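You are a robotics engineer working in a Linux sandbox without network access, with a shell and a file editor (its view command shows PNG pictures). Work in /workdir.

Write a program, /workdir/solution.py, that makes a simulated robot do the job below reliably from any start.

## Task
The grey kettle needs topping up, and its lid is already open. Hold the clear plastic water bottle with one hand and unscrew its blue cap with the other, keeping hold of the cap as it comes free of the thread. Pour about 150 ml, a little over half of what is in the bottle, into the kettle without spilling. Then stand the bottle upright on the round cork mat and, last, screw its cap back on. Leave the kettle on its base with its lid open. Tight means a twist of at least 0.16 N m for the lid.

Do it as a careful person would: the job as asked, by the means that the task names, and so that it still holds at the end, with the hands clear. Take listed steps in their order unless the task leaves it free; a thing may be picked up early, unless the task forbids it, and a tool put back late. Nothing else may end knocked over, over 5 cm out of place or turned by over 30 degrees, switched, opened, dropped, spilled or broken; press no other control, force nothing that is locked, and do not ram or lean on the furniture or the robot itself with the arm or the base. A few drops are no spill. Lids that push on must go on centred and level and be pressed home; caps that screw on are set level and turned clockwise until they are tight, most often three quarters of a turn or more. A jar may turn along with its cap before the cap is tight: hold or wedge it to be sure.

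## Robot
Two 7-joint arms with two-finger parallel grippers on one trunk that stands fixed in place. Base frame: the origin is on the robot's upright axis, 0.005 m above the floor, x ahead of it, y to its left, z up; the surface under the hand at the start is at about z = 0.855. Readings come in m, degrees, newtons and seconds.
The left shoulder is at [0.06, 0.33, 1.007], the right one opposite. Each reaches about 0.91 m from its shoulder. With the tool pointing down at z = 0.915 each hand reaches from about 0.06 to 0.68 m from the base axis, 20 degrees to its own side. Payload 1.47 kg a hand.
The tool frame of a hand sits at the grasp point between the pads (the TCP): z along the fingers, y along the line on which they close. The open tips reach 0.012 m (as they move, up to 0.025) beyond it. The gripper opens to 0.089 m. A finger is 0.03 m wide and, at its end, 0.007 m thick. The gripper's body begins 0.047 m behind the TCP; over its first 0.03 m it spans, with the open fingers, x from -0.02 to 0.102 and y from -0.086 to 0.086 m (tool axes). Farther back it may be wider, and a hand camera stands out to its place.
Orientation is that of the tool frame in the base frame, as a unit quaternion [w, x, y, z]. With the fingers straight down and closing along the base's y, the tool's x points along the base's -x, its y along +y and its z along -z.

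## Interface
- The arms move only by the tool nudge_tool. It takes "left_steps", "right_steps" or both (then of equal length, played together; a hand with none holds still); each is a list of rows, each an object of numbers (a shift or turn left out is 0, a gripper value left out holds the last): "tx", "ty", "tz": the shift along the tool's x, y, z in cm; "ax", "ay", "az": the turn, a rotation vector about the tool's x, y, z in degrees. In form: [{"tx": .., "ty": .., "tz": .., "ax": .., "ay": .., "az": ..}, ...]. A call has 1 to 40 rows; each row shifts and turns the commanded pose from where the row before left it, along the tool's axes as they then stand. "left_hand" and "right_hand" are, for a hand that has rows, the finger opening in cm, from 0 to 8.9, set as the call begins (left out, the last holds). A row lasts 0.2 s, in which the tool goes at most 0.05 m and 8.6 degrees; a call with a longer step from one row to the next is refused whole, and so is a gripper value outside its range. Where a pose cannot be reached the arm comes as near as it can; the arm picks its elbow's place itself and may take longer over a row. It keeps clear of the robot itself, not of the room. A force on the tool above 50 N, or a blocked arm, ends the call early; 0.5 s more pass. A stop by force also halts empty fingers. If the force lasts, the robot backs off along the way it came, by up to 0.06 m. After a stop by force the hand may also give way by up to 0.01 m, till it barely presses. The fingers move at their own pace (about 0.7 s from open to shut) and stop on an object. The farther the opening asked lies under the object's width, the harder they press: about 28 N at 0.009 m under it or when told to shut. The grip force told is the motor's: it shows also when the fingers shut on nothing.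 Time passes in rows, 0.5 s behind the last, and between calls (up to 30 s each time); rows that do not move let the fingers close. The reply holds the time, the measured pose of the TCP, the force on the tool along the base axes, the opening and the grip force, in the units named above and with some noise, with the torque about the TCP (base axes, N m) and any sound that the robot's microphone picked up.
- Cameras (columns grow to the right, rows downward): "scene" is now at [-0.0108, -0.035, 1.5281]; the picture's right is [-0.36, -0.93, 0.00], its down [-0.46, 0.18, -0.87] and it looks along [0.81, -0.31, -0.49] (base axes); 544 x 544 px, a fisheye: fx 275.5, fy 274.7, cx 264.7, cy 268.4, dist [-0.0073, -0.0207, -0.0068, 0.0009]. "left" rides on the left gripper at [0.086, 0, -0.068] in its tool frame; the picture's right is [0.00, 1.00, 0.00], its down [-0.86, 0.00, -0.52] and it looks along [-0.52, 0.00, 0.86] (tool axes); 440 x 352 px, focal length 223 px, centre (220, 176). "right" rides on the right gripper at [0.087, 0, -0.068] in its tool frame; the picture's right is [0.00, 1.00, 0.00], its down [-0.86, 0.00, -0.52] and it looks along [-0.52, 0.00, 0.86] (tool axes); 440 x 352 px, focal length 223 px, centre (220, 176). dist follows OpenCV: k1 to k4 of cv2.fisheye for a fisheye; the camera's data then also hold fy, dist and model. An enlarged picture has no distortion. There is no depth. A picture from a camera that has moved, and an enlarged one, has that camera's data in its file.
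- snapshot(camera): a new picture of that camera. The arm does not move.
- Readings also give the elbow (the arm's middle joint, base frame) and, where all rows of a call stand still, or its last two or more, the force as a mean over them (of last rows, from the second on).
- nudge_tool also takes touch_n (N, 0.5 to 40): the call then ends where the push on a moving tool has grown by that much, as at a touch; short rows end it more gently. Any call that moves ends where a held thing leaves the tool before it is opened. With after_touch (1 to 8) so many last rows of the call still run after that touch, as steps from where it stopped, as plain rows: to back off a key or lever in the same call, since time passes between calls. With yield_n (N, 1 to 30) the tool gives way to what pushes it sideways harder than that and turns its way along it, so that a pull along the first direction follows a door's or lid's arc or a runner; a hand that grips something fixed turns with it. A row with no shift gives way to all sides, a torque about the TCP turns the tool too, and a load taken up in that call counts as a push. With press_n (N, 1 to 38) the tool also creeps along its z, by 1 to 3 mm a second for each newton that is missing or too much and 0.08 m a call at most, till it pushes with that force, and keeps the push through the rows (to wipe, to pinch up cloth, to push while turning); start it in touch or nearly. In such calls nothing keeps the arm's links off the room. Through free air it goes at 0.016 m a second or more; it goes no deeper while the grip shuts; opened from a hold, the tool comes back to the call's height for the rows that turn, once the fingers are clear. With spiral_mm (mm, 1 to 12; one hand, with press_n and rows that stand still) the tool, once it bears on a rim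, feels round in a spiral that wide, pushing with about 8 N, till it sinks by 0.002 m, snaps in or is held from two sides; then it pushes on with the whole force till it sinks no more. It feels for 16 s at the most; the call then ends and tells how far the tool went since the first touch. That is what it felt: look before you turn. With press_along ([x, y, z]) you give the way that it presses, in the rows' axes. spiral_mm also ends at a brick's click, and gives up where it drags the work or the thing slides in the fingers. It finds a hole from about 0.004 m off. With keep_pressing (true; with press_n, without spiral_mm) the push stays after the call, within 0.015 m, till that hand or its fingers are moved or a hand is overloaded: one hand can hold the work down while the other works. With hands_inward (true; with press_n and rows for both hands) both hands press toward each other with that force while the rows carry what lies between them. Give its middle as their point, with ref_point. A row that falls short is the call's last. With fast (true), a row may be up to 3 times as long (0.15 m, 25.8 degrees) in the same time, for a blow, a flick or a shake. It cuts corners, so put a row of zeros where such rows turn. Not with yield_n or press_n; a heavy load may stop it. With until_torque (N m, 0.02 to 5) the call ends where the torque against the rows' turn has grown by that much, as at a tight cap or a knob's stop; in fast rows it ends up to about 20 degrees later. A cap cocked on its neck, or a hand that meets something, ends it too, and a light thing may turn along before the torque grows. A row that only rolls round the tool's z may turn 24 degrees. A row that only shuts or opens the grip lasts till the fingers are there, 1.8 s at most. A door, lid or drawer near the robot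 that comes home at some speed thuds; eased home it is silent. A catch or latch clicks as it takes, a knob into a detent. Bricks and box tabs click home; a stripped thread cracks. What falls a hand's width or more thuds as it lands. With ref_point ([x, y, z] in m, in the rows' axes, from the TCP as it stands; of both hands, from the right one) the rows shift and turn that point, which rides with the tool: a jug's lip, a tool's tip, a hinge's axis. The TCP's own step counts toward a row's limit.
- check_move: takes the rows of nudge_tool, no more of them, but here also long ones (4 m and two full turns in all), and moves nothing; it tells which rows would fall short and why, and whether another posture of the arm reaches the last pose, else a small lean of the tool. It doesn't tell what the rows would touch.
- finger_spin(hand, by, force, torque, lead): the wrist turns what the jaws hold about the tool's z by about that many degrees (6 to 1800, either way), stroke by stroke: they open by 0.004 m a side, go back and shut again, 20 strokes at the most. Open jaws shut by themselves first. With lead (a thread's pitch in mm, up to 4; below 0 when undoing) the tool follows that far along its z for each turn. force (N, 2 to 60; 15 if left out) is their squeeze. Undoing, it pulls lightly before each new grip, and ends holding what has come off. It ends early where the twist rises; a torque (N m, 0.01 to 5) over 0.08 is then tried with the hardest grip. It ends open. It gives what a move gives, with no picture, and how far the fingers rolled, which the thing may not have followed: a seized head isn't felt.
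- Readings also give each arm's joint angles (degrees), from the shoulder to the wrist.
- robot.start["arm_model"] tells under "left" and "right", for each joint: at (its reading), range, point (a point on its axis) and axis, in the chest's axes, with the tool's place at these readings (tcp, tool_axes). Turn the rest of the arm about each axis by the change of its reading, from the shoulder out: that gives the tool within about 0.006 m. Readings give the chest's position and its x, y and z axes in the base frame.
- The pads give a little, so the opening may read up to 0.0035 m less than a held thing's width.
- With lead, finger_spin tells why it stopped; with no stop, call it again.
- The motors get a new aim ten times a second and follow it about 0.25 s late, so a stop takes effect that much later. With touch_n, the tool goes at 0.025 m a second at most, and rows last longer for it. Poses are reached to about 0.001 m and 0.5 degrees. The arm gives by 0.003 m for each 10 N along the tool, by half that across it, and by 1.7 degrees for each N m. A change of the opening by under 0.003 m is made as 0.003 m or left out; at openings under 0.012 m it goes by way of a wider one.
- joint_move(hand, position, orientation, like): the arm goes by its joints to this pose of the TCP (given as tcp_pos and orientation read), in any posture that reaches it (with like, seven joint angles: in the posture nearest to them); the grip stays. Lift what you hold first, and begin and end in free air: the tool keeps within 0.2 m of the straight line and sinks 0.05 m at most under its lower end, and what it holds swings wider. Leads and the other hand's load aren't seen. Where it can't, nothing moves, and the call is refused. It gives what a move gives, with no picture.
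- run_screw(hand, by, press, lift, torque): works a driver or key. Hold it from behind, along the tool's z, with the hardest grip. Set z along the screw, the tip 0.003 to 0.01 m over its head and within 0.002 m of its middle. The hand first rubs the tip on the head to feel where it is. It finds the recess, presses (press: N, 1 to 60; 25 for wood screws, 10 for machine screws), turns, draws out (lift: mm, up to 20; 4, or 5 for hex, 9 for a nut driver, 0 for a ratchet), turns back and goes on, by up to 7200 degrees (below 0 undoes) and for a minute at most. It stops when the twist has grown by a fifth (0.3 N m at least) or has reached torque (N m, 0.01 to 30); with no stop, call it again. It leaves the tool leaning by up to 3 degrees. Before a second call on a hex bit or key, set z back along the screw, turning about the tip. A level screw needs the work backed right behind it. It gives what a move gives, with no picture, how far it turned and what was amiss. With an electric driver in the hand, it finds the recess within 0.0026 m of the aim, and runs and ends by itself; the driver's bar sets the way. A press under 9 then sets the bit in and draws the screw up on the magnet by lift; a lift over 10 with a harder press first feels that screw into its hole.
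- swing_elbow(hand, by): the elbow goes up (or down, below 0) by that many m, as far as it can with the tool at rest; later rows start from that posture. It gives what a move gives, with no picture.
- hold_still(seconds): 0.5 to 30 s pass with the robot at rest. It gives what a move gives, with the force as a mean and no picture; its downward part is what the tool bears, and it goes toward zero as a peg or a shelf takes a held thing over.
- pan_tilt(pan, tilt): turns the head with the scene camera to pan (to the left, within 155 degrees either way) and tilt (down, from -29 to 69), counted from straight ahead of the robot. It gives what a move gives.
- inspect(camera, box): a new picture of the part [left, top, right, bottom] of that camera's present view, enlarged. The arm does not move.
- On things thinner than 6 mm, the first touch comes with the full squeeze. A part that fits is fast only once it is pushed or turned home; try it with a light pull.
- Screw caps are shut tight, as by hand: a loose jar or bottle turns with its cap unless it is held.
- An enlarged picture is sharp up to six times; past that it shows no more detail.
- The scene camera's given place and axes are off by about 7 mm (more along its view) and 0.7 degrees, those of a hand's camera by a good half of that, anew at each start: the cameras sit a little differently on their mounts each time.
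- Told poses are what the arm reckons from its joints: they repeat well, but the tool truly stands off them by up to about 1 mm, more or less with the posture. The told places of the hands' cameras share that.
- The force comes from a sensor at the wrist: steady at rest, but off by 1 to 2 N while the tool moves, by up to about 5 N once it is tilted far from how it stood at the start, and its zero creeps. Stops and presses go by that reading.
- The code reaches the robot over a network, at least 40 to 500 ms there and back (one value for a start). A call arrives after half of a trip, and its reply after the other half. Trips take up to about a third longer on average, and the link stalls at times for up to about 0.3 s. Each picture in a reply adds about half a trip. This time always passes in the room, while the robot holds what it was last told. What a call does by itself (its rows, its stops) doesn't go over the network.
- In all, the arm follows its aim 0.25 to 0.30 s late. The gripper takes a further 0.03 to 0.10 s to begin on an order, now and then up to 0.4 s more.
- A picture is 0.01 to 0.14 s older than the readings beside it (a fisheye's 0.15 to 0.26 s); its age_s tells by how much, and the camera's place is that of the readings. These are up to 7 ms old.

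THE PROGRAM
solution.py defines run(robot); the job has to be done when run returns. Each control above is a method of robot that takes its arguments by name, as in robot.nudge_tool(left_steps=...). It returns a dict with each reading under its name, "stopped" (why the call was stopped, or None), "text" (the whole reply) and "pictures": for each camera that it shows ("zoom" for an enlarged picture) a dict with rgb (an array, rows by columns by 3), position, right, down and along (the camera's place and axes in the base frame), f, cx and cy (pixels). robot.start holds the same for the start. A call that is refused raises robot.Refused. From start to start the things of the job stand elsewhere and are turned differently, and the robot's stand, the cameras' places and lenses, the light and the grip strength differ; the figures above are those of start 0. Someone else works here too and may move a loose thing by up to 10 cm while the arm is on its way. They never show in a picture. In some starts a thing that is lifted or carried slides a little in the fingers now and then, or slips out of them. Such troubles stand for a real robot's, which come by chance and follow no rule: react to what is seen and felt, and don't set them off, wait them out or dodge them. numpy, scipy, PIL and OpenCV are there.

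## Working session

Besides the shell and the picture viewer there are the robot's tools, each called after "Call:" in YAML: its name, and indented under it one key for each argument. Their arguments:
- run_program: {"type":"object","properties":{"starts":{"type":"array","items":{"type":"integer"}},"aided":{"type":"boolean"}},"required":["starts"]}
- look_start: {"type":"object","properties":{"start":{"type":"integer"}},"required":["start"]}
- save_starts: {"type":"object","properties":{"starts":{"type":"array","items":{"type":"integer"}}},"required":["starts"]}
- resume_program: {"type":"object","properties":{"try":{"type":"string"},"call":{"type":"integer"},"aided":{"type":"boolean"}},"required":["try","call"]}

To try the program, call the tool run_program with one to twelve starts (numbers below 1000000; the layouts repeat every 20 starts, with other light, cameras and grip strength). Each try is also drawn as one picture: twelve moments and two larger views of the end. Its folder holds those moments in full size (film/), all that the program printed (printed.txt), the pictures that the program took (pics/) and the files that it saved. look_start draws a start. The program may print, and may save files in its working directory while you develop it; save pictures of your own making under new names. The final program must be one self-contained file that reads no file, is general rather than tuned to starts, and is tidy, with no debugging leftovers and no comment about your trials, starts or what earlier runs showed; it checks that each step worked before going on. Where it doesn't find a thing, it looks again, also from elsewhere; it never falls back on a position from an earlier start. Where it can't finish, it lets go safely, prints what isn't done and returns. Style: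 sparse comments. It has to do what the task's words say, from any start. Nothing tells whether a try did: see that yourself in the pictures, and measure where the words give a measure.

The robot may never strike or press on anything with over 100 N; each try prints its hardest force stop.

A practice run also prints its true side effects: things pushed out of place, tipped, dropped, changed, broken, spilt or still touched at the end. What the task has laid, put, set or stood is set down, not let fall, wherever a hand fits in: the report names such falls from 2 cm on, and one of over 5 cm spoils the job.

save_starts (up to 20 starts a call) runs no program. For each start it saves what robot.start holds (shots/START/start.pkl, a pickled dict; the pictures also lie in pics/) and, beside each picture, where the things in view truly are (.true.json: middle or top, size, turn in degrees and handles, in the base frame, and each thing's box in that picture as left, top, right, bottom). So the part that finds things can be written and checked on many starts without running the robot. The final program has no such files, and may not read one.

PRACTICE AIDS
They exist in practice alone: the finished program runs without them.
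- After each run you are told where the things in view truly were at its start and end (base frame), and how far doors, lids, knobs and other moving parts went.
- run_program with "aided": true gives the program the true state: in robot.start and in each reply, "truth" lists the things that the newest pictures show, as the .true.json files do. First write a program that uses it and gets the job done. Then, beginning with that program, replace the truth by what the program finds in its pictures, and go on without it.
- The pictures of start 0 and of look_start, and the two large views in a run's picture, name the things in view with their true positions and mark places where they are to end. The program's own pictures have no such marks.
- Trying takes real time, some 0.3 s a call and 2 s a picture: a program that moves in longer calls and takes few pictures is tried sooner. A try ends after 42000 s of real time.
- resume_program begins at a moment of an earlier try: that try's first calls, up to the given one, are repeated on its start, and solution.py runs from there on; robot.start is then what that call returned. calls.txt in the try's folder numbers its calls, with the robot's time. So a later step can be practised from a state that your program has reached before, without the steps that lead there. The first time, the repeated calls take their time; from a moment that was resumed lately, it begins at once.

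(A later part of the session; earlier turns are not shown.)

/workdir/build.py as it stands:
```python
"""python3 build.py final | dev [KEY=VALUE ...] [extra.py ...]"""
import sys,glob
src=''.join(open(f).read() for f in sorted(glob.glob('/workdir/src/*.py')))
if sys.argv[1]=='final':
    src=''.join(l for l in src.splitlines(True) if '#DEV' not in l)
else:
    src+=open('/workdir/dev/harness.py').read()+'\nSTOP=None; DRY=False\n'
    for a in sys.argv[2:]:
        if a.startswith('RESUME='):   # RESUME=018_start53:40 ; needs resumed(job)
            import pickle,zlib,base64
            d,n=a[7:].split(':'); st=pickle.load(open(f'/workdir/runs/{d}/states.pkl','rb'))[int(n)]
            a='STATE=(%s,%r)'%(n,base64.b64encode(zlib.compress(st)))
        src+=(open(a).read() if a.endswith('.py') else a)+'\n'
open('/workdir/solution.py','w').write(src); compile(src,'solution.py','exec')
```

```bash
cd /workdir && sed -n 460,860p solution.py
```

```text
                      (clearance(centres) - radii).min() / 0.04,
                      (35 - np.abs(angles - before).max()) / 15, 1.1 - miss / 0.001, 1.0)

    def best(self, options, clearance):
        """Of (poses, cost, label) options, the label of the safest."""
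        winner, record = None, -0.3
        for poses, cost, label in sorted(options, key=lambda option: option[1]):
            margins = list(takewhile(lambda m: m - cost > record, self.margins(poses, clearance)))
            if len(margins) == len(poses):
                winner, record = label, min(margins) - cost
        if winner is None:
            raise Failed(f"the {self.name} arm has no safe way")
        return winner

    def follow(self, poses, opening=None, **options):
        """Move through the poses; returns why the move stopped early, or None."""
        if opening is not None:
            options[f"{self.name}_hand"] = 100 * opening
        rows = []
        for a, b in zip([self.aim, *poses], poses):
            values = np.r_[100 * (b.p - a.p) @ a.R, Rotation.from_matrix(a.R.T @ b.R).as_rotvec(degrees=True)]
            rows.append(dict(zip(("tx", "ty", "tz", "ax", "ay", "az"), values.round(6).tolist())))
        for first in range(0, len(rows), 40):
            options[f"{self.name}_steps"] = rows[first:first + 40]
            stopped = self.link.call("nudge_tool", **options)["stopped"]
            if stopped:
                self.aim = self.pose
                return stopped
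        self.aim = poses[-1]
        return None

    def travel(self, poses, opening=None):
        """Move through free air and make sure that the hand arrived."""
        stopped = self.follow(poses, opening)
        if stopped and "left the tool" in stopped:
            raise Slipped(f"the {self.name} hand lost what it held")
        if stopped or np.linalg.norm(self.pose.p - poses[-1].p) > 0.012:
            raise Failed(f"the {self.name} hand did not arrive: {stopped or 'out of reach'}")

    def move(self, *stops, opening=None, **pace):
        self.travel(route(self.aim, *stops, **pace), opening)

    def rise_to(self, z):
        if self.aim.p[2] < z:
            self.move(Pose(at_height(self.aim.p, z), self.aim.R), step=0.025)

    def feel(self, up, force, step=0.002):
        """Move straight up or down till something resists; tells whether anything did."""
        start = self.aim
        stopped = self.follow(route(start, shifted(start, up), step=step), touch_n=force)
        self.aim = shifted(start, self.aim.p[2] - start.p[2])
        return bool(stopped)

    def trim(self):
        """Take out what the hand stands off its aim."""
        goal, self.aim = self.aim, Pose(self.pose.p, self.aim.R)
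        if np.linalg.norm(goal.p - self.aim.p) > 0.0008:
            self.follow([goal])
        self.aim = goal

    def swing_to(self, pose, posture):
        """Go to a pose by the joints, ending in about the given posture."""
        angles = self.solve(pose, np.array(posture, float), rounds=80)[0]
        self.link.call("joint_move", hand=self.name, position=pose.p.tolist(), like=angles.tolist(),
                       orientation=np.roll(Rotation.from_matrix(pose.R).as_quat(), 1).tolist())
        self.aim = pose
        if np.linalg.norm(self.pose.p - pose.p) > 0.012:
            self.aim = self.pose
            raise Failed(f"the {self.name} hand did not get out of the way")

    def grip(self, opening):
        self.follow([self.aim], opening)

    def holds(self, width):
        return -0.006 < self.read("opening") - width < 0.003 and self.read("finger_force") > 8


# ------------------------------------------------------------------- water

class Outflow:
    """What has left the tilted bottle, reckoned for each tilt at which it may have begun to run.

    That onset depends on the fill; the losses of weight seen at rest tell how likely each one is.
    """

    def __init__(self):
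        self.time, self.tilt = 0.0, BRINK_TILT
        self.onsets = np.arange(BRINK_TILT, LAST_TILT, 0.05)
        self.poured = np.zeros_like(self.onsets)
        self.odds = np.ones_like(self.onsets)
        self.judge((self.onsets - LIKELY_ONSET) / 0.55)

    def judge(self, errors):
        self.odds *= (1 + errors ** 2 / 4) ** -2.5
        self.odds /= self.odds.sum()

    def heads(self):
        return ML_PER_DEGREE * (self.tilt - self.onsets) - self.poured

    @property
    def above_lip(self):
        return self.odds @ self.heads()

    @property
    def missing(self):
        return DOSE_ML - self.odds @ self.poured

    def within(self, seconds):
        heads = np.maximum(self.heads(), 0.0)
        return heads - heads / (1 + 0.5 * WEIR * seconds * np.sqrt(heads)) ** 2

    def run_till(self, time, weighed_loss=None):
        losses = self.within(time - self.time)
        if weighed_loss is not None:
            self.judge((losses - weighed_loss) / np.sqrt(3.5 * (time - self.time)))
        self.poured, self.time = self.poured + losses, time


# --------------------------------------------------------------------- job

LEFT_REST = Pose(np.array([0.36, 0.43, 1.29]), overhead(18))
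RIGHT_REST = Pose(np.array([0.33, -0.44, 1.29]), overhead(120))
HEAD_VIEWS = [(0, 45), (25, 50), (-25, 50), (0, 30)]
TOP_IN_HAND = (CAP_TOP - GRIP_HEIGHT) * EX
SHUT_FINGERS = lathe([(0.009, -0.03), (0.009, 0.01)])
HELD_CAP = lathe([(0.018, CAP_DEPTH - 0.003), (0.02, CAP_DEPTH + CAP_HEIGHT + 0.003)])
AROUND_HELD_CAP = lathe([(0.028, 0.0), (0.028, 0.035)])
AROUND_BOTTLE = lathe([(0.026, 0.0), (0.045, -0.11), (0.045, -0.19)])
SEATED_RISE = 0.006         # a cap higher than this over its tight seat rests on the lip
TURNING_LEAN = 55.0         # from which the left hand can give a loose cap a quarter turn


class Job:
    def __init__(self, robot):
        self.link = Link(robot)
        self.left, self.right = Arm(self.link, "left"), Arm(self.link, "right")
        self.counter = COUNTER_GUESS
        self.head_view, self.head_camera, self.head_error = None, None, np.zeros(3)
        self.top = self.kettle = self.mat = self.beaker = None
        self.top_in_hand, self.slid = TOP_IN_HAND, False
        self.capped, self.lean = True, 0.0
        self.cap_mark, self.cap_overhang = None, 0.0

    # Looking

    def look(self, view=HEAD_VIEWS[0]):
        if view != self.head_view:
            self.link.call("pan_tilt", pan=view[0], tilt=view[1])
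            self.head_view = view
        self.head_camera = self.link.call("snapshot", camera="scene")["pictures"]["scene"]
        return self.head

    @property
    def head(self):
        """The head's last picture, with its place corrected."""
        return {**self.head_camera, "position": self.head_camera["position"] + self.head_error}

    def close_up(self, point, radius, arm=None):
        """An enlarged picture around a point, from the arm's camera or else from the head."""
        camera = arm.camera() if arm else self.head
        size = np.array(camera["rgb"].shape[1::-1])
        half = np.clip(radius * pixels_per_metre(camera, point) / size[1], 1 / 12, 0.45) * size
        middle = np.clip(project(camera, point), half, size - half)
        box = np.r_[middle - half, middle + half].astype(int).tolist()
        pic = self.link.call("inspect", camera=arm.name if arm else "scene", box=box)["pictures"]["zoom"]
        return pic if arm else {**pic, "position": pic["position"] + self.head_error}

    def views(self):
        for view in HEAD_VIEWS:
            yield self.look(view), None
        for twist in (140.0, -140.0):
            self.left.travel(self.cap_route(twist=twist, swing=20.0))
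            yield self.link.call("snapshot", camera="left")["pictures"]["left"], self.left

    def search(self, name, guesses, confirm=None):
        """Try the guesses of one view after another till a closer look confirms one."""
        for pic, arm in self.views():
            for guess in guesses(pic)[:4]:
                place = confirm(guess, arm) if confirm and guess is not None else guess
                if place is not None:
                    return place
        raise Failed(f"the {name} was not found")

    def glance_at_top(self, guess, arm=None):
        return fit_top(self.close_up(guess, 0.08, arm), guess, self.capped)

    def find_bottle(self):
        last = [] if self.top is None else [self.top]
        z = self.top[2] if last else self.counter + CAP_TOP
        return self.search("bottle", lambda pic: last + find_blue(pic, z, True), self.glance_at_top)

    def glance_at_kettle(self, guess, arm=None):
        return find_kettle(self.close_up(guess, 0.2, arm), self.counter + KETTLE_HEIGHT, guess)

    def find_kettle(self):
        z = self.counter + KETTLE_HEIGHT
        return self.search("kettle", lambda pic: [find_kettle(pic, z)], self.glance_at_kettle)

    def find_mat(self):
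        return self.search("mat", lambda pic: [find_mat(pic, self.counter + MAT_HEIGHT)])

    def survey(self):
        self.left.swing_to(LEFT_REST, [-10, -20, 0, 85, 0, 115, 0])
        self.right.swing_to(RIGHT_REST, [-20, -20, 0, 85, 0, 115, -140])
        self.kettle, self.mat = self.find_kettle(), self.find_mat()
        self.beaker = find_beaker(self.head, self.counter + BEAKER_HEIGHT)

    def sight(self, arm, ways, guess, radius, fit):
        """Locate a thing with the hand turned in several ways, which cancels its camera's offset."""
        places, rows = [], []
        for poses in ways:
            arm.travel(poses)
            place = fit(self.close_up(guess - 0.01 * UP, radius, arm))
            if place is None or (places and np.linalg.norm(place - places[0]) > 0.025):
                return None
            places.append(place)
            rows.append(np.hstack([np.eye(3), arm.pose.R]))
        small_offset = np.hstack([np.zeros((3, 3)), 0.05 * np.eye(3)])
        found = np.linalg.lstsq(np.vstack([*rows, small_offset]), np.r_[np.ravel(places), 0, 0, 0], rcond=None)[0]
        return found[:3]

    # Keeping clear

    def posts(self):
        """The things in the way as upright cylinders (top, radius); the kettle's spout is on its left."""
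        rim = self.kettle
        posts = [(rim, 0.068), (rim - 0.12 * UP, 0.08), (rim + 0.055 * EY, 0.025), (rim - 0.1 * EY, 0.04),
                 (rim - 0.053 * EY + 0.115 * UP, 0.05), (rim + [-0.09, -0.06, -0.15], 0.03)]
        return posts if self.beaker is None else posts + [(self.beaker, BEAKER_RADIUS)]

    def clearance(self, points):
        return np.minimum(points[:, 2] - self.counter, gap_to(self.posts(), points))

    def room_beside_bottle(self, points):
        return gap_to(self.posts() + [(self.top, 0.03), (self.top - 0.06 * UP, BOTTLE_RADIUS + 0.012)], points)

    def ground(self, place):
        return self.counter + MAT_HEIGHT * (flat_distance(place, self.mat) < MAT_RADIUS)

    def on_mat_edge(self, place, radius):
        return -radius < flat_distance(place, self.mat) - MAT_RADIUS < radius + 0.012

    def park_left(self):
        self.left.rise_to(self.top[2] + 0.05)
        self.left.travel(self.cap_route(LEFT_REST.p, 0.0))

    def withdraw_right(self):
        right = self.right
        right.grip(WIDE_OPEN)
        rise = max(0.0, self.counter + CAP_TOP + 0.08 - right.aim.p[2])
        right.move(shifted(right.aim, 0.0, 0.02), shifted(right.aim, rise, 0.05), step=0.025)

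    def park_right(self):
        self.withdraw_right()
        self.right.move(above(self.right.aim, RIGHT_REST), RIGHT_REST)

    # Taking the bottle

    def grip_yaws(self, place):
        """Directions from which the right hand might hold a bottle there, with their costs."""
        outward = bearing(place - self.right.shoulder)
        return [(outward + a, abs(a - 24) / 200) for a in range(0, 73, 6)]

    def take_bottle(self):
        for _ in range(5):
            if self.reach_bottle() and self.grip_bottle():
                return
            self.withdraw_right()
        raise Failed("the bottle could not be gripped")

    def grip_bottle(self):
        self.right.grip(2 * BOTTLE_RADIUS - 0.014)
        self.top_in_hand, self.slid = TOP_IN_HAND, False
        return self.right.holds(2 * BOTTLE_RADIUS)

    def reach_bottle(self):
        """Bring the open right hand round the bottle; false if it is not where it was seen."""
        right, seen = self.right, self.find_bottle()

        def approach(top, yaw):
            grip = Pose(top - (CAP_TOP - GRIP_HEIGHT) * UP, level(yaw))
            return [shifted(grip, 0.11, 0.04), shifted(grip, 0.0, 0.02), grip]

        def option(yaw, cost, first, last):
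            views = [Pose(seen + R @ [0.085, 0, -0.05], R)
                     for R in (level(yaw + first), level(yaw + (first + last) / 2, 30), level(yaw + last))]
            ways = [route(right.aim, above(views[0], right.aim), views[0]), route(*views[:2]), route(*views[1:])]
            return sum(ways, []) + route(views[2], *approach(seen, yaw)), cost, (yaw, ways)

        sweeps = [(0.0, 24, -4), (0.0, 12, -16), (0.0, 0, -28), (0.7, -4, 0)]
        yaw, ways = right.best([option(yaw, cost + extra, *sweep) for yaw, cost in self.grip_yaws(seen)
                                for extra, *sweep in sweeps], self.clearance)
        top = self.sight(right, ways, seen, 0.08 if self.capped else 0.055,
                         lambda pic: fit_top(pic, seen, self.capped, None if self.capped else UP))
        if top is None:
            return False
        top = top if self.capped else at_height(top, self.ground(top) + CAP_TOP)
        beside, low, grip = approach(top, yaw)
        for stops in ([beside], [low, grip]):
            right.move(*stops, step=0.025)
            again = self.glance_at_top(seen)
            if again is None or flat_distance(again, seen) > 0.004:
                return False
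        self.top, self.counter = top, self.counter + top[2] - CAP_TOP - self.ground(top)
        self.head_error += top - on_plane(self.head, project(self.head, seen), top)
        return True

    # Carrying it

    def check_hold(self):
        """Look where the bottle's top is in the right hand's frame, and note whether it has slid."""
        pose, cap = self.right.pose, self.left.placed(AROUND_HELD_CAP)
        for radius, lean in ((0.07, 0), (0.1, -22), (0.1, 22), (0.16, 0)):
            guess = self.right.placed(turn(EY, lean) @ self.top_in_hand)
            axis = unit(guess - pose.p)
            top = fit_top(self.close_up(guess - 0.02 * axis, radius), guess, False, pose.R[:, 1], axis, cap)
            if top is not None:
                seen = (top - pose.p) @ pose.R
                self.slid = np.linalg.norm(seen - TOP_IN_HAND) > 0.013
                self.top_in_hand = seen if self.slid else TOP_IN_HAND
                return seen
        raise Failed("the bottle's neck is not where the hand should hold it")

    def holding(self, place, yaw):
        """The right hand's pose that carries the bottle over a place."""
        z = self.counter + CARRY_HEIGHT + CAP_TOP - np.linalg.norm(self.top_in_hand)
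        return Pose(at_height(place, z), level(yaw))

    def carry_route(self, goal):
        """Poses that take the upright bottle up and to a goal, round whatever stands between."""
        start = self.right.aim
        raised = Pose(at_height(start.p, goal.p[2]), start.R)
        poses = route(raised, goal, step=0.02, swing=6.0)
        for top, radius in self.posts():
            room = min(radius + 0.095, flat_distance(goal.p, top), flat_distance(start.p, top))
            poses = [Pose(p + max(0.0, room - flat_distance(p, top)) * heading(bearing(p - top)), R) for p, R in poses]
        return route(start, raised, *poses, step=0.03)

    def carry(self, has_moved, plan):
        """Take the bottle leg by leg to a goal, which is looked at anew before and after each leg."""
        there = False
        for _ in range(20):
            if not has_moved(there) and there:
                return
            there = self.carry_on(plan())
        raise Failed("the bottle did not get to its place")

    def carry_on(self, goal):
        """Take the bottle one leg toward a goal, with a fresh grip if it slides; true once it is there."""
        right = self.right
        rise = goal.p[2] - right.aim.p[2]
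        poses = self.carry_route(goal)
        leg = route(right.aim, shifted(right.aim, rise), step=0.01) if rise > 0.008 else poses[:max(10, len(poses) - 8)]
        stopped = right.follow(leg)
        if not right.holds(2 * BOTTLE_RADIUS):
            self.top = at_height(right.pose.p, self.ground(right.pose.p) + CAP_TOP)
            self.with_cap(self.park_left)
            self.withdraw_right()
            self.take_bottle()
            return False
        self.check_hold()
        if stopped or (self.slid and not self.on_mat_edge(right.pose.p, 0.033)):
            self.set_down()
            return False
        return rise <= 0.008 and len(leg) == len(poses)

    def set_down(self):
        """Lower the bottle till it stands, right it if it leans, and take a fresh grip."""
        right = self.right
        ground = self.ground(right.pose.p)
        gap = right.pose.p[2] + np.linalg.norm(self.top_in_hand) - CAP_TOP - ground
        if not right.feel(-max(gap, 0.0) - 0.025, 2.5, step=0.003):
            raise Failed("the bottle did not come to stand")
        for _ in range(5):
            askew = unit(self.check_hold())[2]
            if abs(askew) < 0.12:
                break
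            over_foot = shifted(right.aim, back=(right.aim.p[2] - ground) * askew)
            right.follow(route(right.aim, over_foot, step=0.003), press_n=9.0, press_along=[-1, 0, 0])
            right.aim = Pose(right.pose.p, right.aim.R)
        right.grip(WIDE_OPEN)
        high, _, ahead = self.check_hold()
        self.head_error += np.clip(ground + CAP_TOP - right.pose.p[2] - high, -0.005, 0.005) * UP
        right.move(shifted(right.aim, ground + GRIP_HEIGHT - right.aim.p[2], -ahead * self.slid), step=0.015)
        right.trim()
        if not self.grip_bottle():
            raise Failed("the bottle got away")
        self.top = right.placed(TOP_IN_HAND)

    def mat_moved(self, _):
        before, self.mat = self.mat, self.find_mat()
        return flat_distance(before, self.mat) > 0.012

    def plan_standing(self):
        inward = heading(bearing(self.right.shoulder - self.mat))
        goals = [(self.holding(self.mat + offset * inward, yaw), cost + 15 * offset)
                 for offset in (0.0, 0.01, 0.02) for yaw, cost in self.grip_yaws(self.mat)]
        return self.right.best([(self.carry_route(goal), cost, goal) for goal, cost in goals], self.clearance)

    def stand_on_mat(self):
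        self.check_hold()
```

```bash
cd /workdir && sed -n 860,1243p solution.py
```

```text
        self.check_hold()
        self.carry(self.mat_moved, self.plan_standing)
        self.set_down()

    # Pouring

    def pouring_pose(self, yaw, tilt):
        R = level(yaw, tilt)
        upright = CARRY_HEIGHT + CAP_TOP - KETTLE_HEIGHT
        top = (self.kettle + np.interp(tilt, [0, 60], [0.175, 0.014]) * heading(yaw + 90)
               + np.interp(tilt, [0, 60, 85, 94], [upright, 0.077, 0.045, 0.04]) * UP)
        return Pose(top - R @ self.top_in_hand, R)

    def tilting(self, yaw, first, last, swing=6.0):
        return [self.pouring_pose(yaw, t) for t in np.linspace(first, last, int(abs(last - first) / swing) + 2)[1:]]

    def tip(self, tilt, swing):
        aim = self.right.aim
        now = np.degrees(np.arctan2(-aim.R[2, 1], aim.R[2, 0]))
        self.right.travel(route(aim, *self.tilting(bearing(aim.R[:, 2]), now, tilt, swing)))

    def kettle_moved(self, must_see):
        before, seen = self.kettle, self.glance_at_kettle(self.kettle)
        if seen is not None or must_see:
            self.kettle = self.find_kettle() if seen is None else seen
        return flat_distance(before, self.kettle) > 0.015

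    def plan_pour(self):
        goals = [(self.pouring_pose(yaw, 0), yaw) for yaw in range(36, 115, 6)]
        return self.right.best([(self.carry_route(goal) + self.tilting(yaw, 0, 100), abs(yaw - 60) / 200, goal)
                                for goal, yaw in goals], self.clearance)

    def pour(self):
        for _ in range(4):
            self.carry(self.kettle_moved, self.plan_pour)
            try:
                self.tip(68.0, 6.0)
                self.tip(BRINK_TILT, 3.6)
                seen = self.check_hold()
                if np.linalg.norm(seen - TOP_IN_HAND) < 0.035:
                    self.top_in_hand = seen
                    return self.dose()
            finally:
                self.tip(0.0, 6.0)
        raise Failed("the bottle keeps sliding in the hand")

    def weigh(self):
        """The right hand's load in millilitres, up to an offset that each move changes."""
        self.right.travel([self.right.aim])
        return -self.right.read("mean force")[2] / 0.00981

    def dose(self):
        """Tip the bottle in gentle steps, weighing it in between, till the dose has run out."""
        flow = Outflow()
        while flow.tilt < LAST_TILT:
            tilt = flow.tilt + (min(flow.missing + 35, 115) - flow.above_lip) / ML_PER_DEGREE
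            self.tip(tilt, 3.0)
            flow.run_till(self.link.time - TILT_LEAD)
            flow.tilt, load = tilt, self.weigh()
            flow.run_till(self.link.time)
            while flow.above_lip > min(flow.missing + 20, 40):
                heavier, load = load, self.weigh()
                beat = self.link.time - flow.time
                flow.run_till(self.link.time, heavier - load)
                if flow.odds @ flow.within(1.5 * beat) > flow.missing:
                    print(f"Poured about {flow.odds @ (flow.poured + flow.within(beat)):.0f} ml.")
                    return
        raise Failed(f"only about {DOSE_ML - flow.missing:.0f} ml came out")

    # Screwing the cap

    def cap_pose(self, point, twist):
        """The left hand with the cap's top at a point; `twist` counts from the middle of the wrist's range."""
        R = overhead(bearing(point - self.left.shoulder) + twist, self.lean)
        return Pose(point - CAP_DEPTH * R[:, 2], R)

    def cap_place(self, pose):
        """The point and twist of a pose of the left hand."""
        point = pose.p + CAP_DEPTH * pose.R[:, 2]
        return point, wrapped(bearing(pose.R[:, 0]) - bearing(point - self.left.shoulder))

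    def cap_route(self, point=None, twist=None, step=0.03, swing=7.0):
        """Poses to a new point and twist; what is left out stays."""
        here, now = self.cap_place(self.left.aim)
        point, twist = here if point is None else point, now if twist is None else twist
        swing = min(swing, 8.0) if self.lean else swing
        count = int(max(np.linalg.norm(point - here) / step, abs(twist - now) / swing)) + 2
        stops = [self.cap_pose(p, t) for p, t in zip(np.linspace(here, point, count), np.linspace(now, twist, count))]
        return route(self.left.aim, stops[1]) + route(*stops[1:], swing=max(swing, 8.5))

    def lean_for(self, place):
        """The left hand leans outward where it cannot reach the top straight from above."""
        distance = flat_distance(place, self.left.shoulder)
        return np.interp(distance, [0.61, 0.68], [14.0, 25.0]) if distance > 0.555 else 0.0

    def come_over_top(self, end, holding):
        """Locate the bottle's top from above, near one end (-1 or 1) of the left hand's twist.

        Returns how far it can twist either way.
        """
        left, hover = self.left, self.top + 0.04 * UP
        left.travel(self.cap_route(hover, 0.0, swing=5.0), None if holding else 0.0)
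        if holding:
            self.check_cap()
        twists = np.arange(5, 80 if self.lean or holding else 160, 5)
        sweeps = [left.margins([self.cap_pose(hover, way * t) for t in twists], self.clearance) for way in (-1, 1)]
        span = 5.0 * min(len(list(takewhile(lambda m: m > 0.25, sweep))) for sweep in sweeps)
        if span < 25:
            raise Failed("the left hand cannot reach the bottle's top")
        in_front = HELD_CAP + self.cap_overhang * UP if holding else SHUT_FINGERS
        for short_of_end in np.array([(60, 0), (100, 30), (140, 70)]):
            views = (self.cap_route(self.top - 0.04 * self.cap_pose(self.top, t).R[:, 2], t, swing=20.0)
                     for t in end * np.maximum(span - short_of_end, -span))
            top = self.sight(left, views, self.top, 0.045,
                             lambda pic: fit_top(pic, self.top, not holding, hidden=left.placed(in_front)))
            if top is not None:
                self.top = at_height(top, self.top[2])
                return span
        raise Failed("the bottle's top was not seen from above")

    def feel_top(self):
        left = self.left
        left.travel(self.cap_route(self.top + 0.03 * UP))
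        if not left.feel(-0.03, 3.0, step=0.0015):
            raise Failed("the cap was not felt")
        tip = left.placed(FINGER_REACH * UP)
        height = tip[2] - 0.5 * CAP_WIDTH * np.tan(np.radians(self.lean))
        self.top, self.counter = at_height(self.top, height), self.counter + height - self.top[2]
        left.travel(self.cap_route(self.top + 0.025 * UP))

    def grip_cap(self, rise, twist):
        """Take a fresh grip on the cap, which sits `rise` above its tight seat."""
        left = self.left
        left.grip(CAP_FREE)
        left.travel(self.cap_route(self.top + rise * UP, twist, step=0.008, swing=20.0))
        left.trim()
        left.grip(CAP_PINCH)
        self.cap_overhang = 0.0
        if not left.holds(CAP_WIDTH):
            raise Slipped("the cap could not be gripped")

    def unscrew(self, span):
        left = self.left
        stroke = THREAD_PITCH * span / 180
        for rise in np.arange(0.0, 3 * THREAD_PITCH, stroke):
            self.grip_cap(min(rise, THREAD_PITCH), -span)
            end = self.cap_place(left.aim)[0] + stroke * UP
            left.travel(self.cap_route(twist=8 - span, swing=3.0))
            left.travel(self.cap_route(end, span, swing=12.0))
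            self.cap_mark = self.cap_edge()
            if not left.feel(0.012, 5.0) or not left.holds(CAP_WIDTH):
                self.capped = False
                return
            left.travel(self.cap_route(end))
        raise Failed("the cap does not come off")

    def step_aside(self):
        """Hold the cap left of where the bottle will pass, low and well over the counter."""
        self.left.travel(self.cap_route(self.top + 0.04 * UP, step=0.015) if self.at_bottle() else [self.left.aim])
        y = max(self.top[1], self.mat[1], 0.24) + 0.06
        self.left.travel(self.cap_route(np.array([0.46, y, self.counter + CAP_TOP + 0.075]), 0.0))
        self.check_cap()

    def at_bottle(self):
        return np.linalg.norm(self.cap_place(self.left.aim)[0] - self.top) < 0.03

    def uncap(self):
        self.lean = max(self.lean_for(self.top), self.lean_for(self.mat))
        span = self.come_over_top(-1, holding=False)
        self.feel_top()
        self.unscrew(span)
        self.with_cap(self.step_aside)

    def cap_rise(self):
        return self.cap_place(self.left.pose)[0][2] - self.cap_overhang - self.top[2]

    def press_cap(self, poses, **options):
        """Follow the poses while pushing the cap down; it must end round the neck, not on its lip."""
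        left = self.left
        stopped = left.follow(poses, press_n=6.0, press_along=(-UP @ left.aim.R).tolist(), **options)
        left.aim = Pose(left.pose.p - 0.002 * UP, left.aim.R)
        if self.cap_rise() > SEATED_RISE:
            raise Slipped("the cap does not sit on the neck")
        return stopped

    def seat_cap(self, twist):
        left = self.left
        left.travel(self.cap_route(self.top + 0.02 * UP, twist, step=0.015))
        left.trim()
        self.check_cap()
        left.feel(self.cap_overhang - 0.018, 6.0)
        if self.cap_rise() > SEATED_RISE:
            self.press_cap([left.aim], spiral_mm=6.0)
            self.top = at_height(self.cap_place(left.pose)[0], self.top[2])

    def screw_on(self):
        left = self.left
        if self.lean_for(self.top) > self.lean + 5:
            self.lean = self.lean_for(self.top)
            raise Slipped("the cap needs another grip to reach the bottle")
        span = self.come_over_top(1, holding=True)
        self.seat_cap(span)
        for stroke in range(int(450 / span)):
            if stroke or not left.holds(CAP_WIDTH):
                self.grip_cap(min(self.cap_rise(), THREAD_PITCH), span)
            stopped = self.press_cap(self.cap_route(twist=-span), until_torque=0.25)
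            if stopped:
                break
        turned = (2 * stroke + 1) * span - self.cap_place(left.pose)[1]
        self.capped = True
        if not stopped or "torque" not in stopped or turned < 170:
            self.unscrew(span)
            raise Slipped("the cap did not run down its thread")
        left.grip(CAP_FREE)

    def recap(self):
        self.with_cap(self.screw_on)
        self.park_left()
        self.withdraw_right()
        if not wears_cap(self.close_up(self.top, 0.05, self.right), self.top):
            raise Failed("the capped bottle is not seen on the mat")

    # Getting a slipped cap back

    def cap_edge(self):
        """How deep the held cap reaches into the fingers, up to a constant."""
        middle = self.left.placed(CAP_DEPTH * UP)
        pic = self.close_up(middle, 0.04, self.left)
        patches = blobs(blue_mask(pic), 1000, 5)
        if not patches:
            raise Slipped("the cap is not between the fingers")
        return 1.2 * (np.percentile(patches[0][:, 1], 99.5) - pic["cy"]) / pixels_per_metre(pic, middle)

    def check_cap(self):
        """Allow for a cap that has slid a little deeper into the fingers; any other slide calls for a new grip."""
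        deeper = self.cap_edge() - self.cap_mark
        if not (self.left.holds(CAP_WIDTH) and -0.002 < deeper < self.cap_overhang + 0.007):
            raise Slipped("the cap slid in the fingers")
        if deeper > 0.0015:
            self.cap_mark, self.cap_overhang = self.cap_mark + deeper, self.cap_overhang - deeper

    def with_cap(self, action):
        """Do something with the cap in the left hand, and get it back whenever it slips."""
        for attempt in range(5):
            try:
                if attempt:
                    self.fetch_cap()
                return action()
            except Slipped as reason:
                print(f"Taking the cap again: {reason}.")
        raise Failed("the cap keeps slipping")

    def fetch_cap(self):
        left = self.left
        self.park_left()
        if not left.holds(CAP_WIDTH) and wears_cap(self.close_up(self.top, 0.05), self.top):
            return self.unscrew(self.come_over_top(-1, holding=False))
        if self.right.holds(2 * BOTTLE_RADIUS):
            self.park_right()
        yaw, lean = None, self.lean
        for _ in range(8):
            if left.holds(CAP_WIDTH):
                yaw = self.lay_cap(lean - 90.0 if lean == TURNING_LEAN else lean)
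            place, axis = self.find_cap()
            ready = axis[2] > 0 and not self.on_mat_edge(place, 0.02)
            lean = self.pick_cap(place, axis, yaw, self.lean if axis[2] > 0 else TURNING_LEAN)
            if ready and lean == self.lean and left.holds(CAP_WIDTH):
                self.park_left()
                return self.take_bottle()
        raise Failed("the cap could not be picked up")

    def find_cap(self):
        """Where the loose cap lies, and its axis."""
        self.left.grip(CAP_FREE)
        self.park_left()
        return self.search("cap", lambda pic: find_blue(pic, self.counter, False, self.top + AROUND_BOTTLE),
                           self.look_over_cap)

    def look_over_cap(self, guess, arm):
        left, rough = self.left, fit_cap(self.close_up(guess, 0.05, arm), guess)[0]
        if rough is None:
            return None
        rough = at_height(rough, self.ground(rough))
        reach = np.clip(flat_distance(rough, left.shoulder), 0.3, 0.52) * heading(bearing(rough - left.shoulder))
        hover = at_height(left.shoulder + reach, self.top[2] + 0.05)
        views = (self.cap_route(hover, twist) for twist in (70.0, -70.0, 0.0))
        place = self.sight(left, views, rough + 0.02 * UP, 0.06, lambda pic: fit_cap(pic, rough)[0])
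        axis = None if place is None else fit_cap(self.close_up(place, 0.045, left), rough)[1]
        if axis is None:
            self.park_left()
            return None
        return at_height(place, rough[2]), axis

    def way_down(self, place, twist):
        """Poses that take the left hand across to a place on the counter and down to just over it."""
        here, now = self.cap_place(self.left.aim)
        low = at_height(place, self.counter + 0.07)
        across = np.linspace(here, at_height(place, (here[2] + low[2]) / 2), 4)
        stops = [self.cap_pose(p, t) for p, t in zip(across, np.linspace(now, twist, 4))]
        return route(self.left.aim, *stops[1:], self.cap_pose(low, twist), step=0.03)

    def pick_cap(self, place, axis, last_yaw, wanted_lean):
        """Pinch the cap across its width and lift it, leaning as wanted if there is room; returns the lean."""
        left, outward = self.left, bearing(place - self.left.shoulder)
        twists = range(-105, 106, 30) if axis[2] else wrapped(bearing(axis) - outward + np.array([0, 180]))

        def option(twist, lean):
            way, low = self.way_down(place, twist), shifted(pinching(place, outward + twist, lean), 0.02)
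            undoing = not axis[2] and last_yaw is not None and abs(wrapped(outward + twist - last_yaw)) > 90
            finger_on_mat = self.on_mat_edge(place, 0.04) * abs(low.R[:, 1] @ heading(bearing(place - self.mat)))
            cost = abs(twist) / 900 + 0.7 * (lean != wanted_lean or undoing) + 0.5 * finger_on_mat
            return way + route(way[-1], low), cost, (way, low, lean)

        way, low, lean = left.best([option(t, lean) for t in twists for lean in (wanted_lean, 0.0, 28.0)],
                                   self.room_beside_bottle)
        left.travel(way + route(way[-1], low))
        left.trim()
        left.feel(-0.03, 3.0, step=0.0015)
        left.move(shifted(left.aim, 0.003))
        left.grip(CAP_PINCH)
        self.cap_mark = self.cap_edge()
        self.cap_overhang = self.cap_place(left.pose)[0][2] - CAP_HEIGHT - place[2]
        left.move(low, way[-1], step=0.02)
        return lean

    def lay_cap(self, lean):
        """Put the cap down with that lean of the hand, where there is room to turn it; returns the hand's yaw."""
        left = self.left

        def option(spot, twist):
            way, yaw = self.way_down(spot, twist), bearing(spot - left.shoulder) + twist
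            leaning = [Pose(way[-1].p, overhead(yaw, angle)) for angle in (lean, TURNING_LEAN)]
            return way + route(way[-1], *leaning), 0.3 * flat_distance(spot, left.aim.p), (way, leaning[0], yaw)

        spots = [np.array([x, y, self.counter]) for x in (0.42, 0.5) for y in np.arange(0.03, 0.44, 0.1)]
        way, leaning, yaw = left.best([option(spot, twist) for spot in spots for twist in (-90, -50, 50, 90)
                                       if flat_distance(spot, self.mat) > MAT_RADIUS + 0.08], self.room_beside_bottle)
        left.travel(way + route(way[-1], leaning))
        if not left.feel(-0.07, 2.5, step=0.0015):
            raise Failed("the counter was not felt under the cap")
        left.move(shifted(left.aim, 0.001))
        left.grip(CAP_WIDTH + 0.002)
        left.grip(CAP_FREE)
        left.move(leaning, way[-1], step=0.02)
        return yaw

    # Giving up

    def free_left(self):
        if self.capped:
            self.left.grip(WIDE_OPEN)
        self.park_left()

    def free_right(self):
        if self.right.holds(2 * BOTTLE_RADIUS):
            self.right.feel(-0.08, 2.5)
        self.park_right()

    def put_cap_away(self):
        if self.left.holds(CAP_WIDTH):
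            self.lay_cap(self.lean)

    def let_go(self):
        """Put down what is held and take the hands away."""
        for step in (self.free_left, self.free_right, self.put_cap_away):
            try:
                step()
            except Failed as trouble:
                print(f"While letting go: {trouble}.")


def run(robot):
    job = Job(robot)
    steps = [("find the things", job.survey), ("take hold of the bottle", job.take_bottle),
             ("unscrew the cap", job.uncap), ("pour the water", job.pour),
             ("stand the bottle on the mat", job.stand_on_mat), ("screw the cap back on", job.recap)]
    for index, (name, step) in enumerate(steps):
        try:
            step()
        except Failed as reason:
            print(f"Stopped: {reason}. Not done: {', '.join(name for name, _ in steps[index:])}.")
            if job.top is not None:
                job.let_go()
            return
```

```bash
cd /workdir && cp solution.py solution_final_candidate.py && python3 build.py dev DRY=True "SCEN={16:'lowdrop',0:'lowdrop',2:'drop',4:'latedrop',6:'moved',7:'slip'}" dev/scen.py && wc -l solution.py && cat dev/harness.py | head -80
```

```text
1400 solution.py


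# ---- dev harness
import time as _time, traceback as _tb
np.set_printoptions(precision=4, suppress=True, linewidth=200)
_LOG = open('log.txt', 'w')
def note(*a): print('  *', *[round(float(x), 4) if isinstance(x, (float, np.floating)) else x for x in a], file=_LOG, flush=True)
class _Spy:
    def __init__(s, robot):
        s.r = robot; s.start = robot.start; s.Refused = robot.Refused; s.n = 0; s.th = {}; s.truth(robot.start)
    def truth(s, r):
        for t in r.get('truth', []):
            if t['name'] in ('large water bottle', 'lid', 'cork trivet', 'kettle base'):
                v = (t.get('centre'), t.get('yaw'), t.get('tilt'))
                if s.th.get(t['name']) != v: print('      T', t['name'], *v, file=_LOG)
                s.th[t['name']] = v
    def __getattr__(s, name):
        def call(**kw):
            _save_state(s.n); w = _time.time(); s.n += 1
            if HOOK: kw = HOOK(s, name, kw) or kw
            try: r = getattr(s.r, name)(**kw)
            except s.Refused as e:
                print(s.n, name, 'REFUSED', e, file=_LOG, flush=True); raise
            hands = [h for h in ('left', 'right') if h + '_steps' in kw or kw.get('hand') == h] or (['right'] if name == 'hold_still' else [])
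            arg = {k: (len(v) if k.endswith('steps') else v) for k, v in kw.items() if k not in ('position', 'orientation', 'like', 'hand', 'press_along', 'box')}
            out = [s.n, name[:6], ' '.join('%s=%s' % (k.replace('_steps', ''), round(v, 2) if isinstance(v, float) else v) for k, v in arg.items()), 't', r.get('time_s'), 'w%.0f' % (_time.time() - w)]
            for h in hands:
                if h + '_contact_force' in r:
                    out += [r[h + '_tcp_pos'], 'F', r.get(h + '_mean force') or r[h + '_contact_force'], *([r[h + '_contact_force'][2]] if name == 'hold_still' else []), 'M', r[h + '_moment'], 'o', r[h + '_opening'], 'q', [round(v) for v in r[h + '_joint angles']]]
            ex = [l for l in r['text'].split('\n') if not l.startswith(('left_', 'right_', 'time_s', 'chest', 'head', 'left joints', 'right joints')) and 'of its own' not in l]
            print(*out, *(['!!', ex] if ex else []), file=_LOG); s.truth(r); _LOG.flush()
            return r
        return call
import pickle as _pk, base64 as _b64, zlib as _z
HOOK = None; JOB = None; STATE = None; _STATES = {}
def _plain(v):
    if isinstance(v, Pose): return ('Pose', v.p, v.R)
    if isinstance(v, dict): return {k: (('rgb', x.shape) if k == 'rgb' else _plain(x)) for k, x in v.items() if k != 'truth'}
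    return v
def _rich(v):
    if isinstance(v, tuple) and len(v) and isinstance(v[0], str): return Pose(*v[1:]) if v[0] == 'Pose' else np.zeros(v[1], np.uint8)
    if isinstance(v, dict): return {k: _rich(x) for k, x in v.items()}
    return v
def _save_state(n):
    if JOB is None: return
    _STATES[n] = _pk.dumps(_plain(dict(job={k: v for k, v in vars(JOB).items() if k not in ('link', 'left', 'right') and not callable(v)}, readings=JOB.link.readings,
                     **{h: {k: v for k, v in vars(getattr(JOB, h)).items() if k != 'link' and not callable(v)} for h in ('left', 'right')})), 2)
_init = Job.__init__
def _job_init(self, robot):
    global JOB
    _init(self, robot); JOB = self
Job.__init__ = _job_init
_run = run
def run(robot):
    global SPY
    SPY = _Spy(robot)
    try:
        if STATE:
            SPY.n = STATE[0]; st = _rich(_pk.loads(_z.decompress(_b64.b64decode(STATE[1]))))
            pics = {h: st[h]['first_picture'] for h in ('left', 'right')}
            SPY.start = {**st['readings'], **robot.start, 'pictures': pics}
            job = Job(SPY); vars(job).update(st['job']); vars(job.left).update(st['left']); vars(job.right).update(st['right'])
            if np.allclose(job.top_in_hand, TOP_IN_HAND): job.top_in_hand = TOP_IN_HAND
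            resumed(job)
        else: _run(SPY)
    except Exception: note(_tb.format_exc()); print(_tb.format_exc()[-400:])
    _pk.dump(_STATES, open('states.pkl', 'wb'))
```

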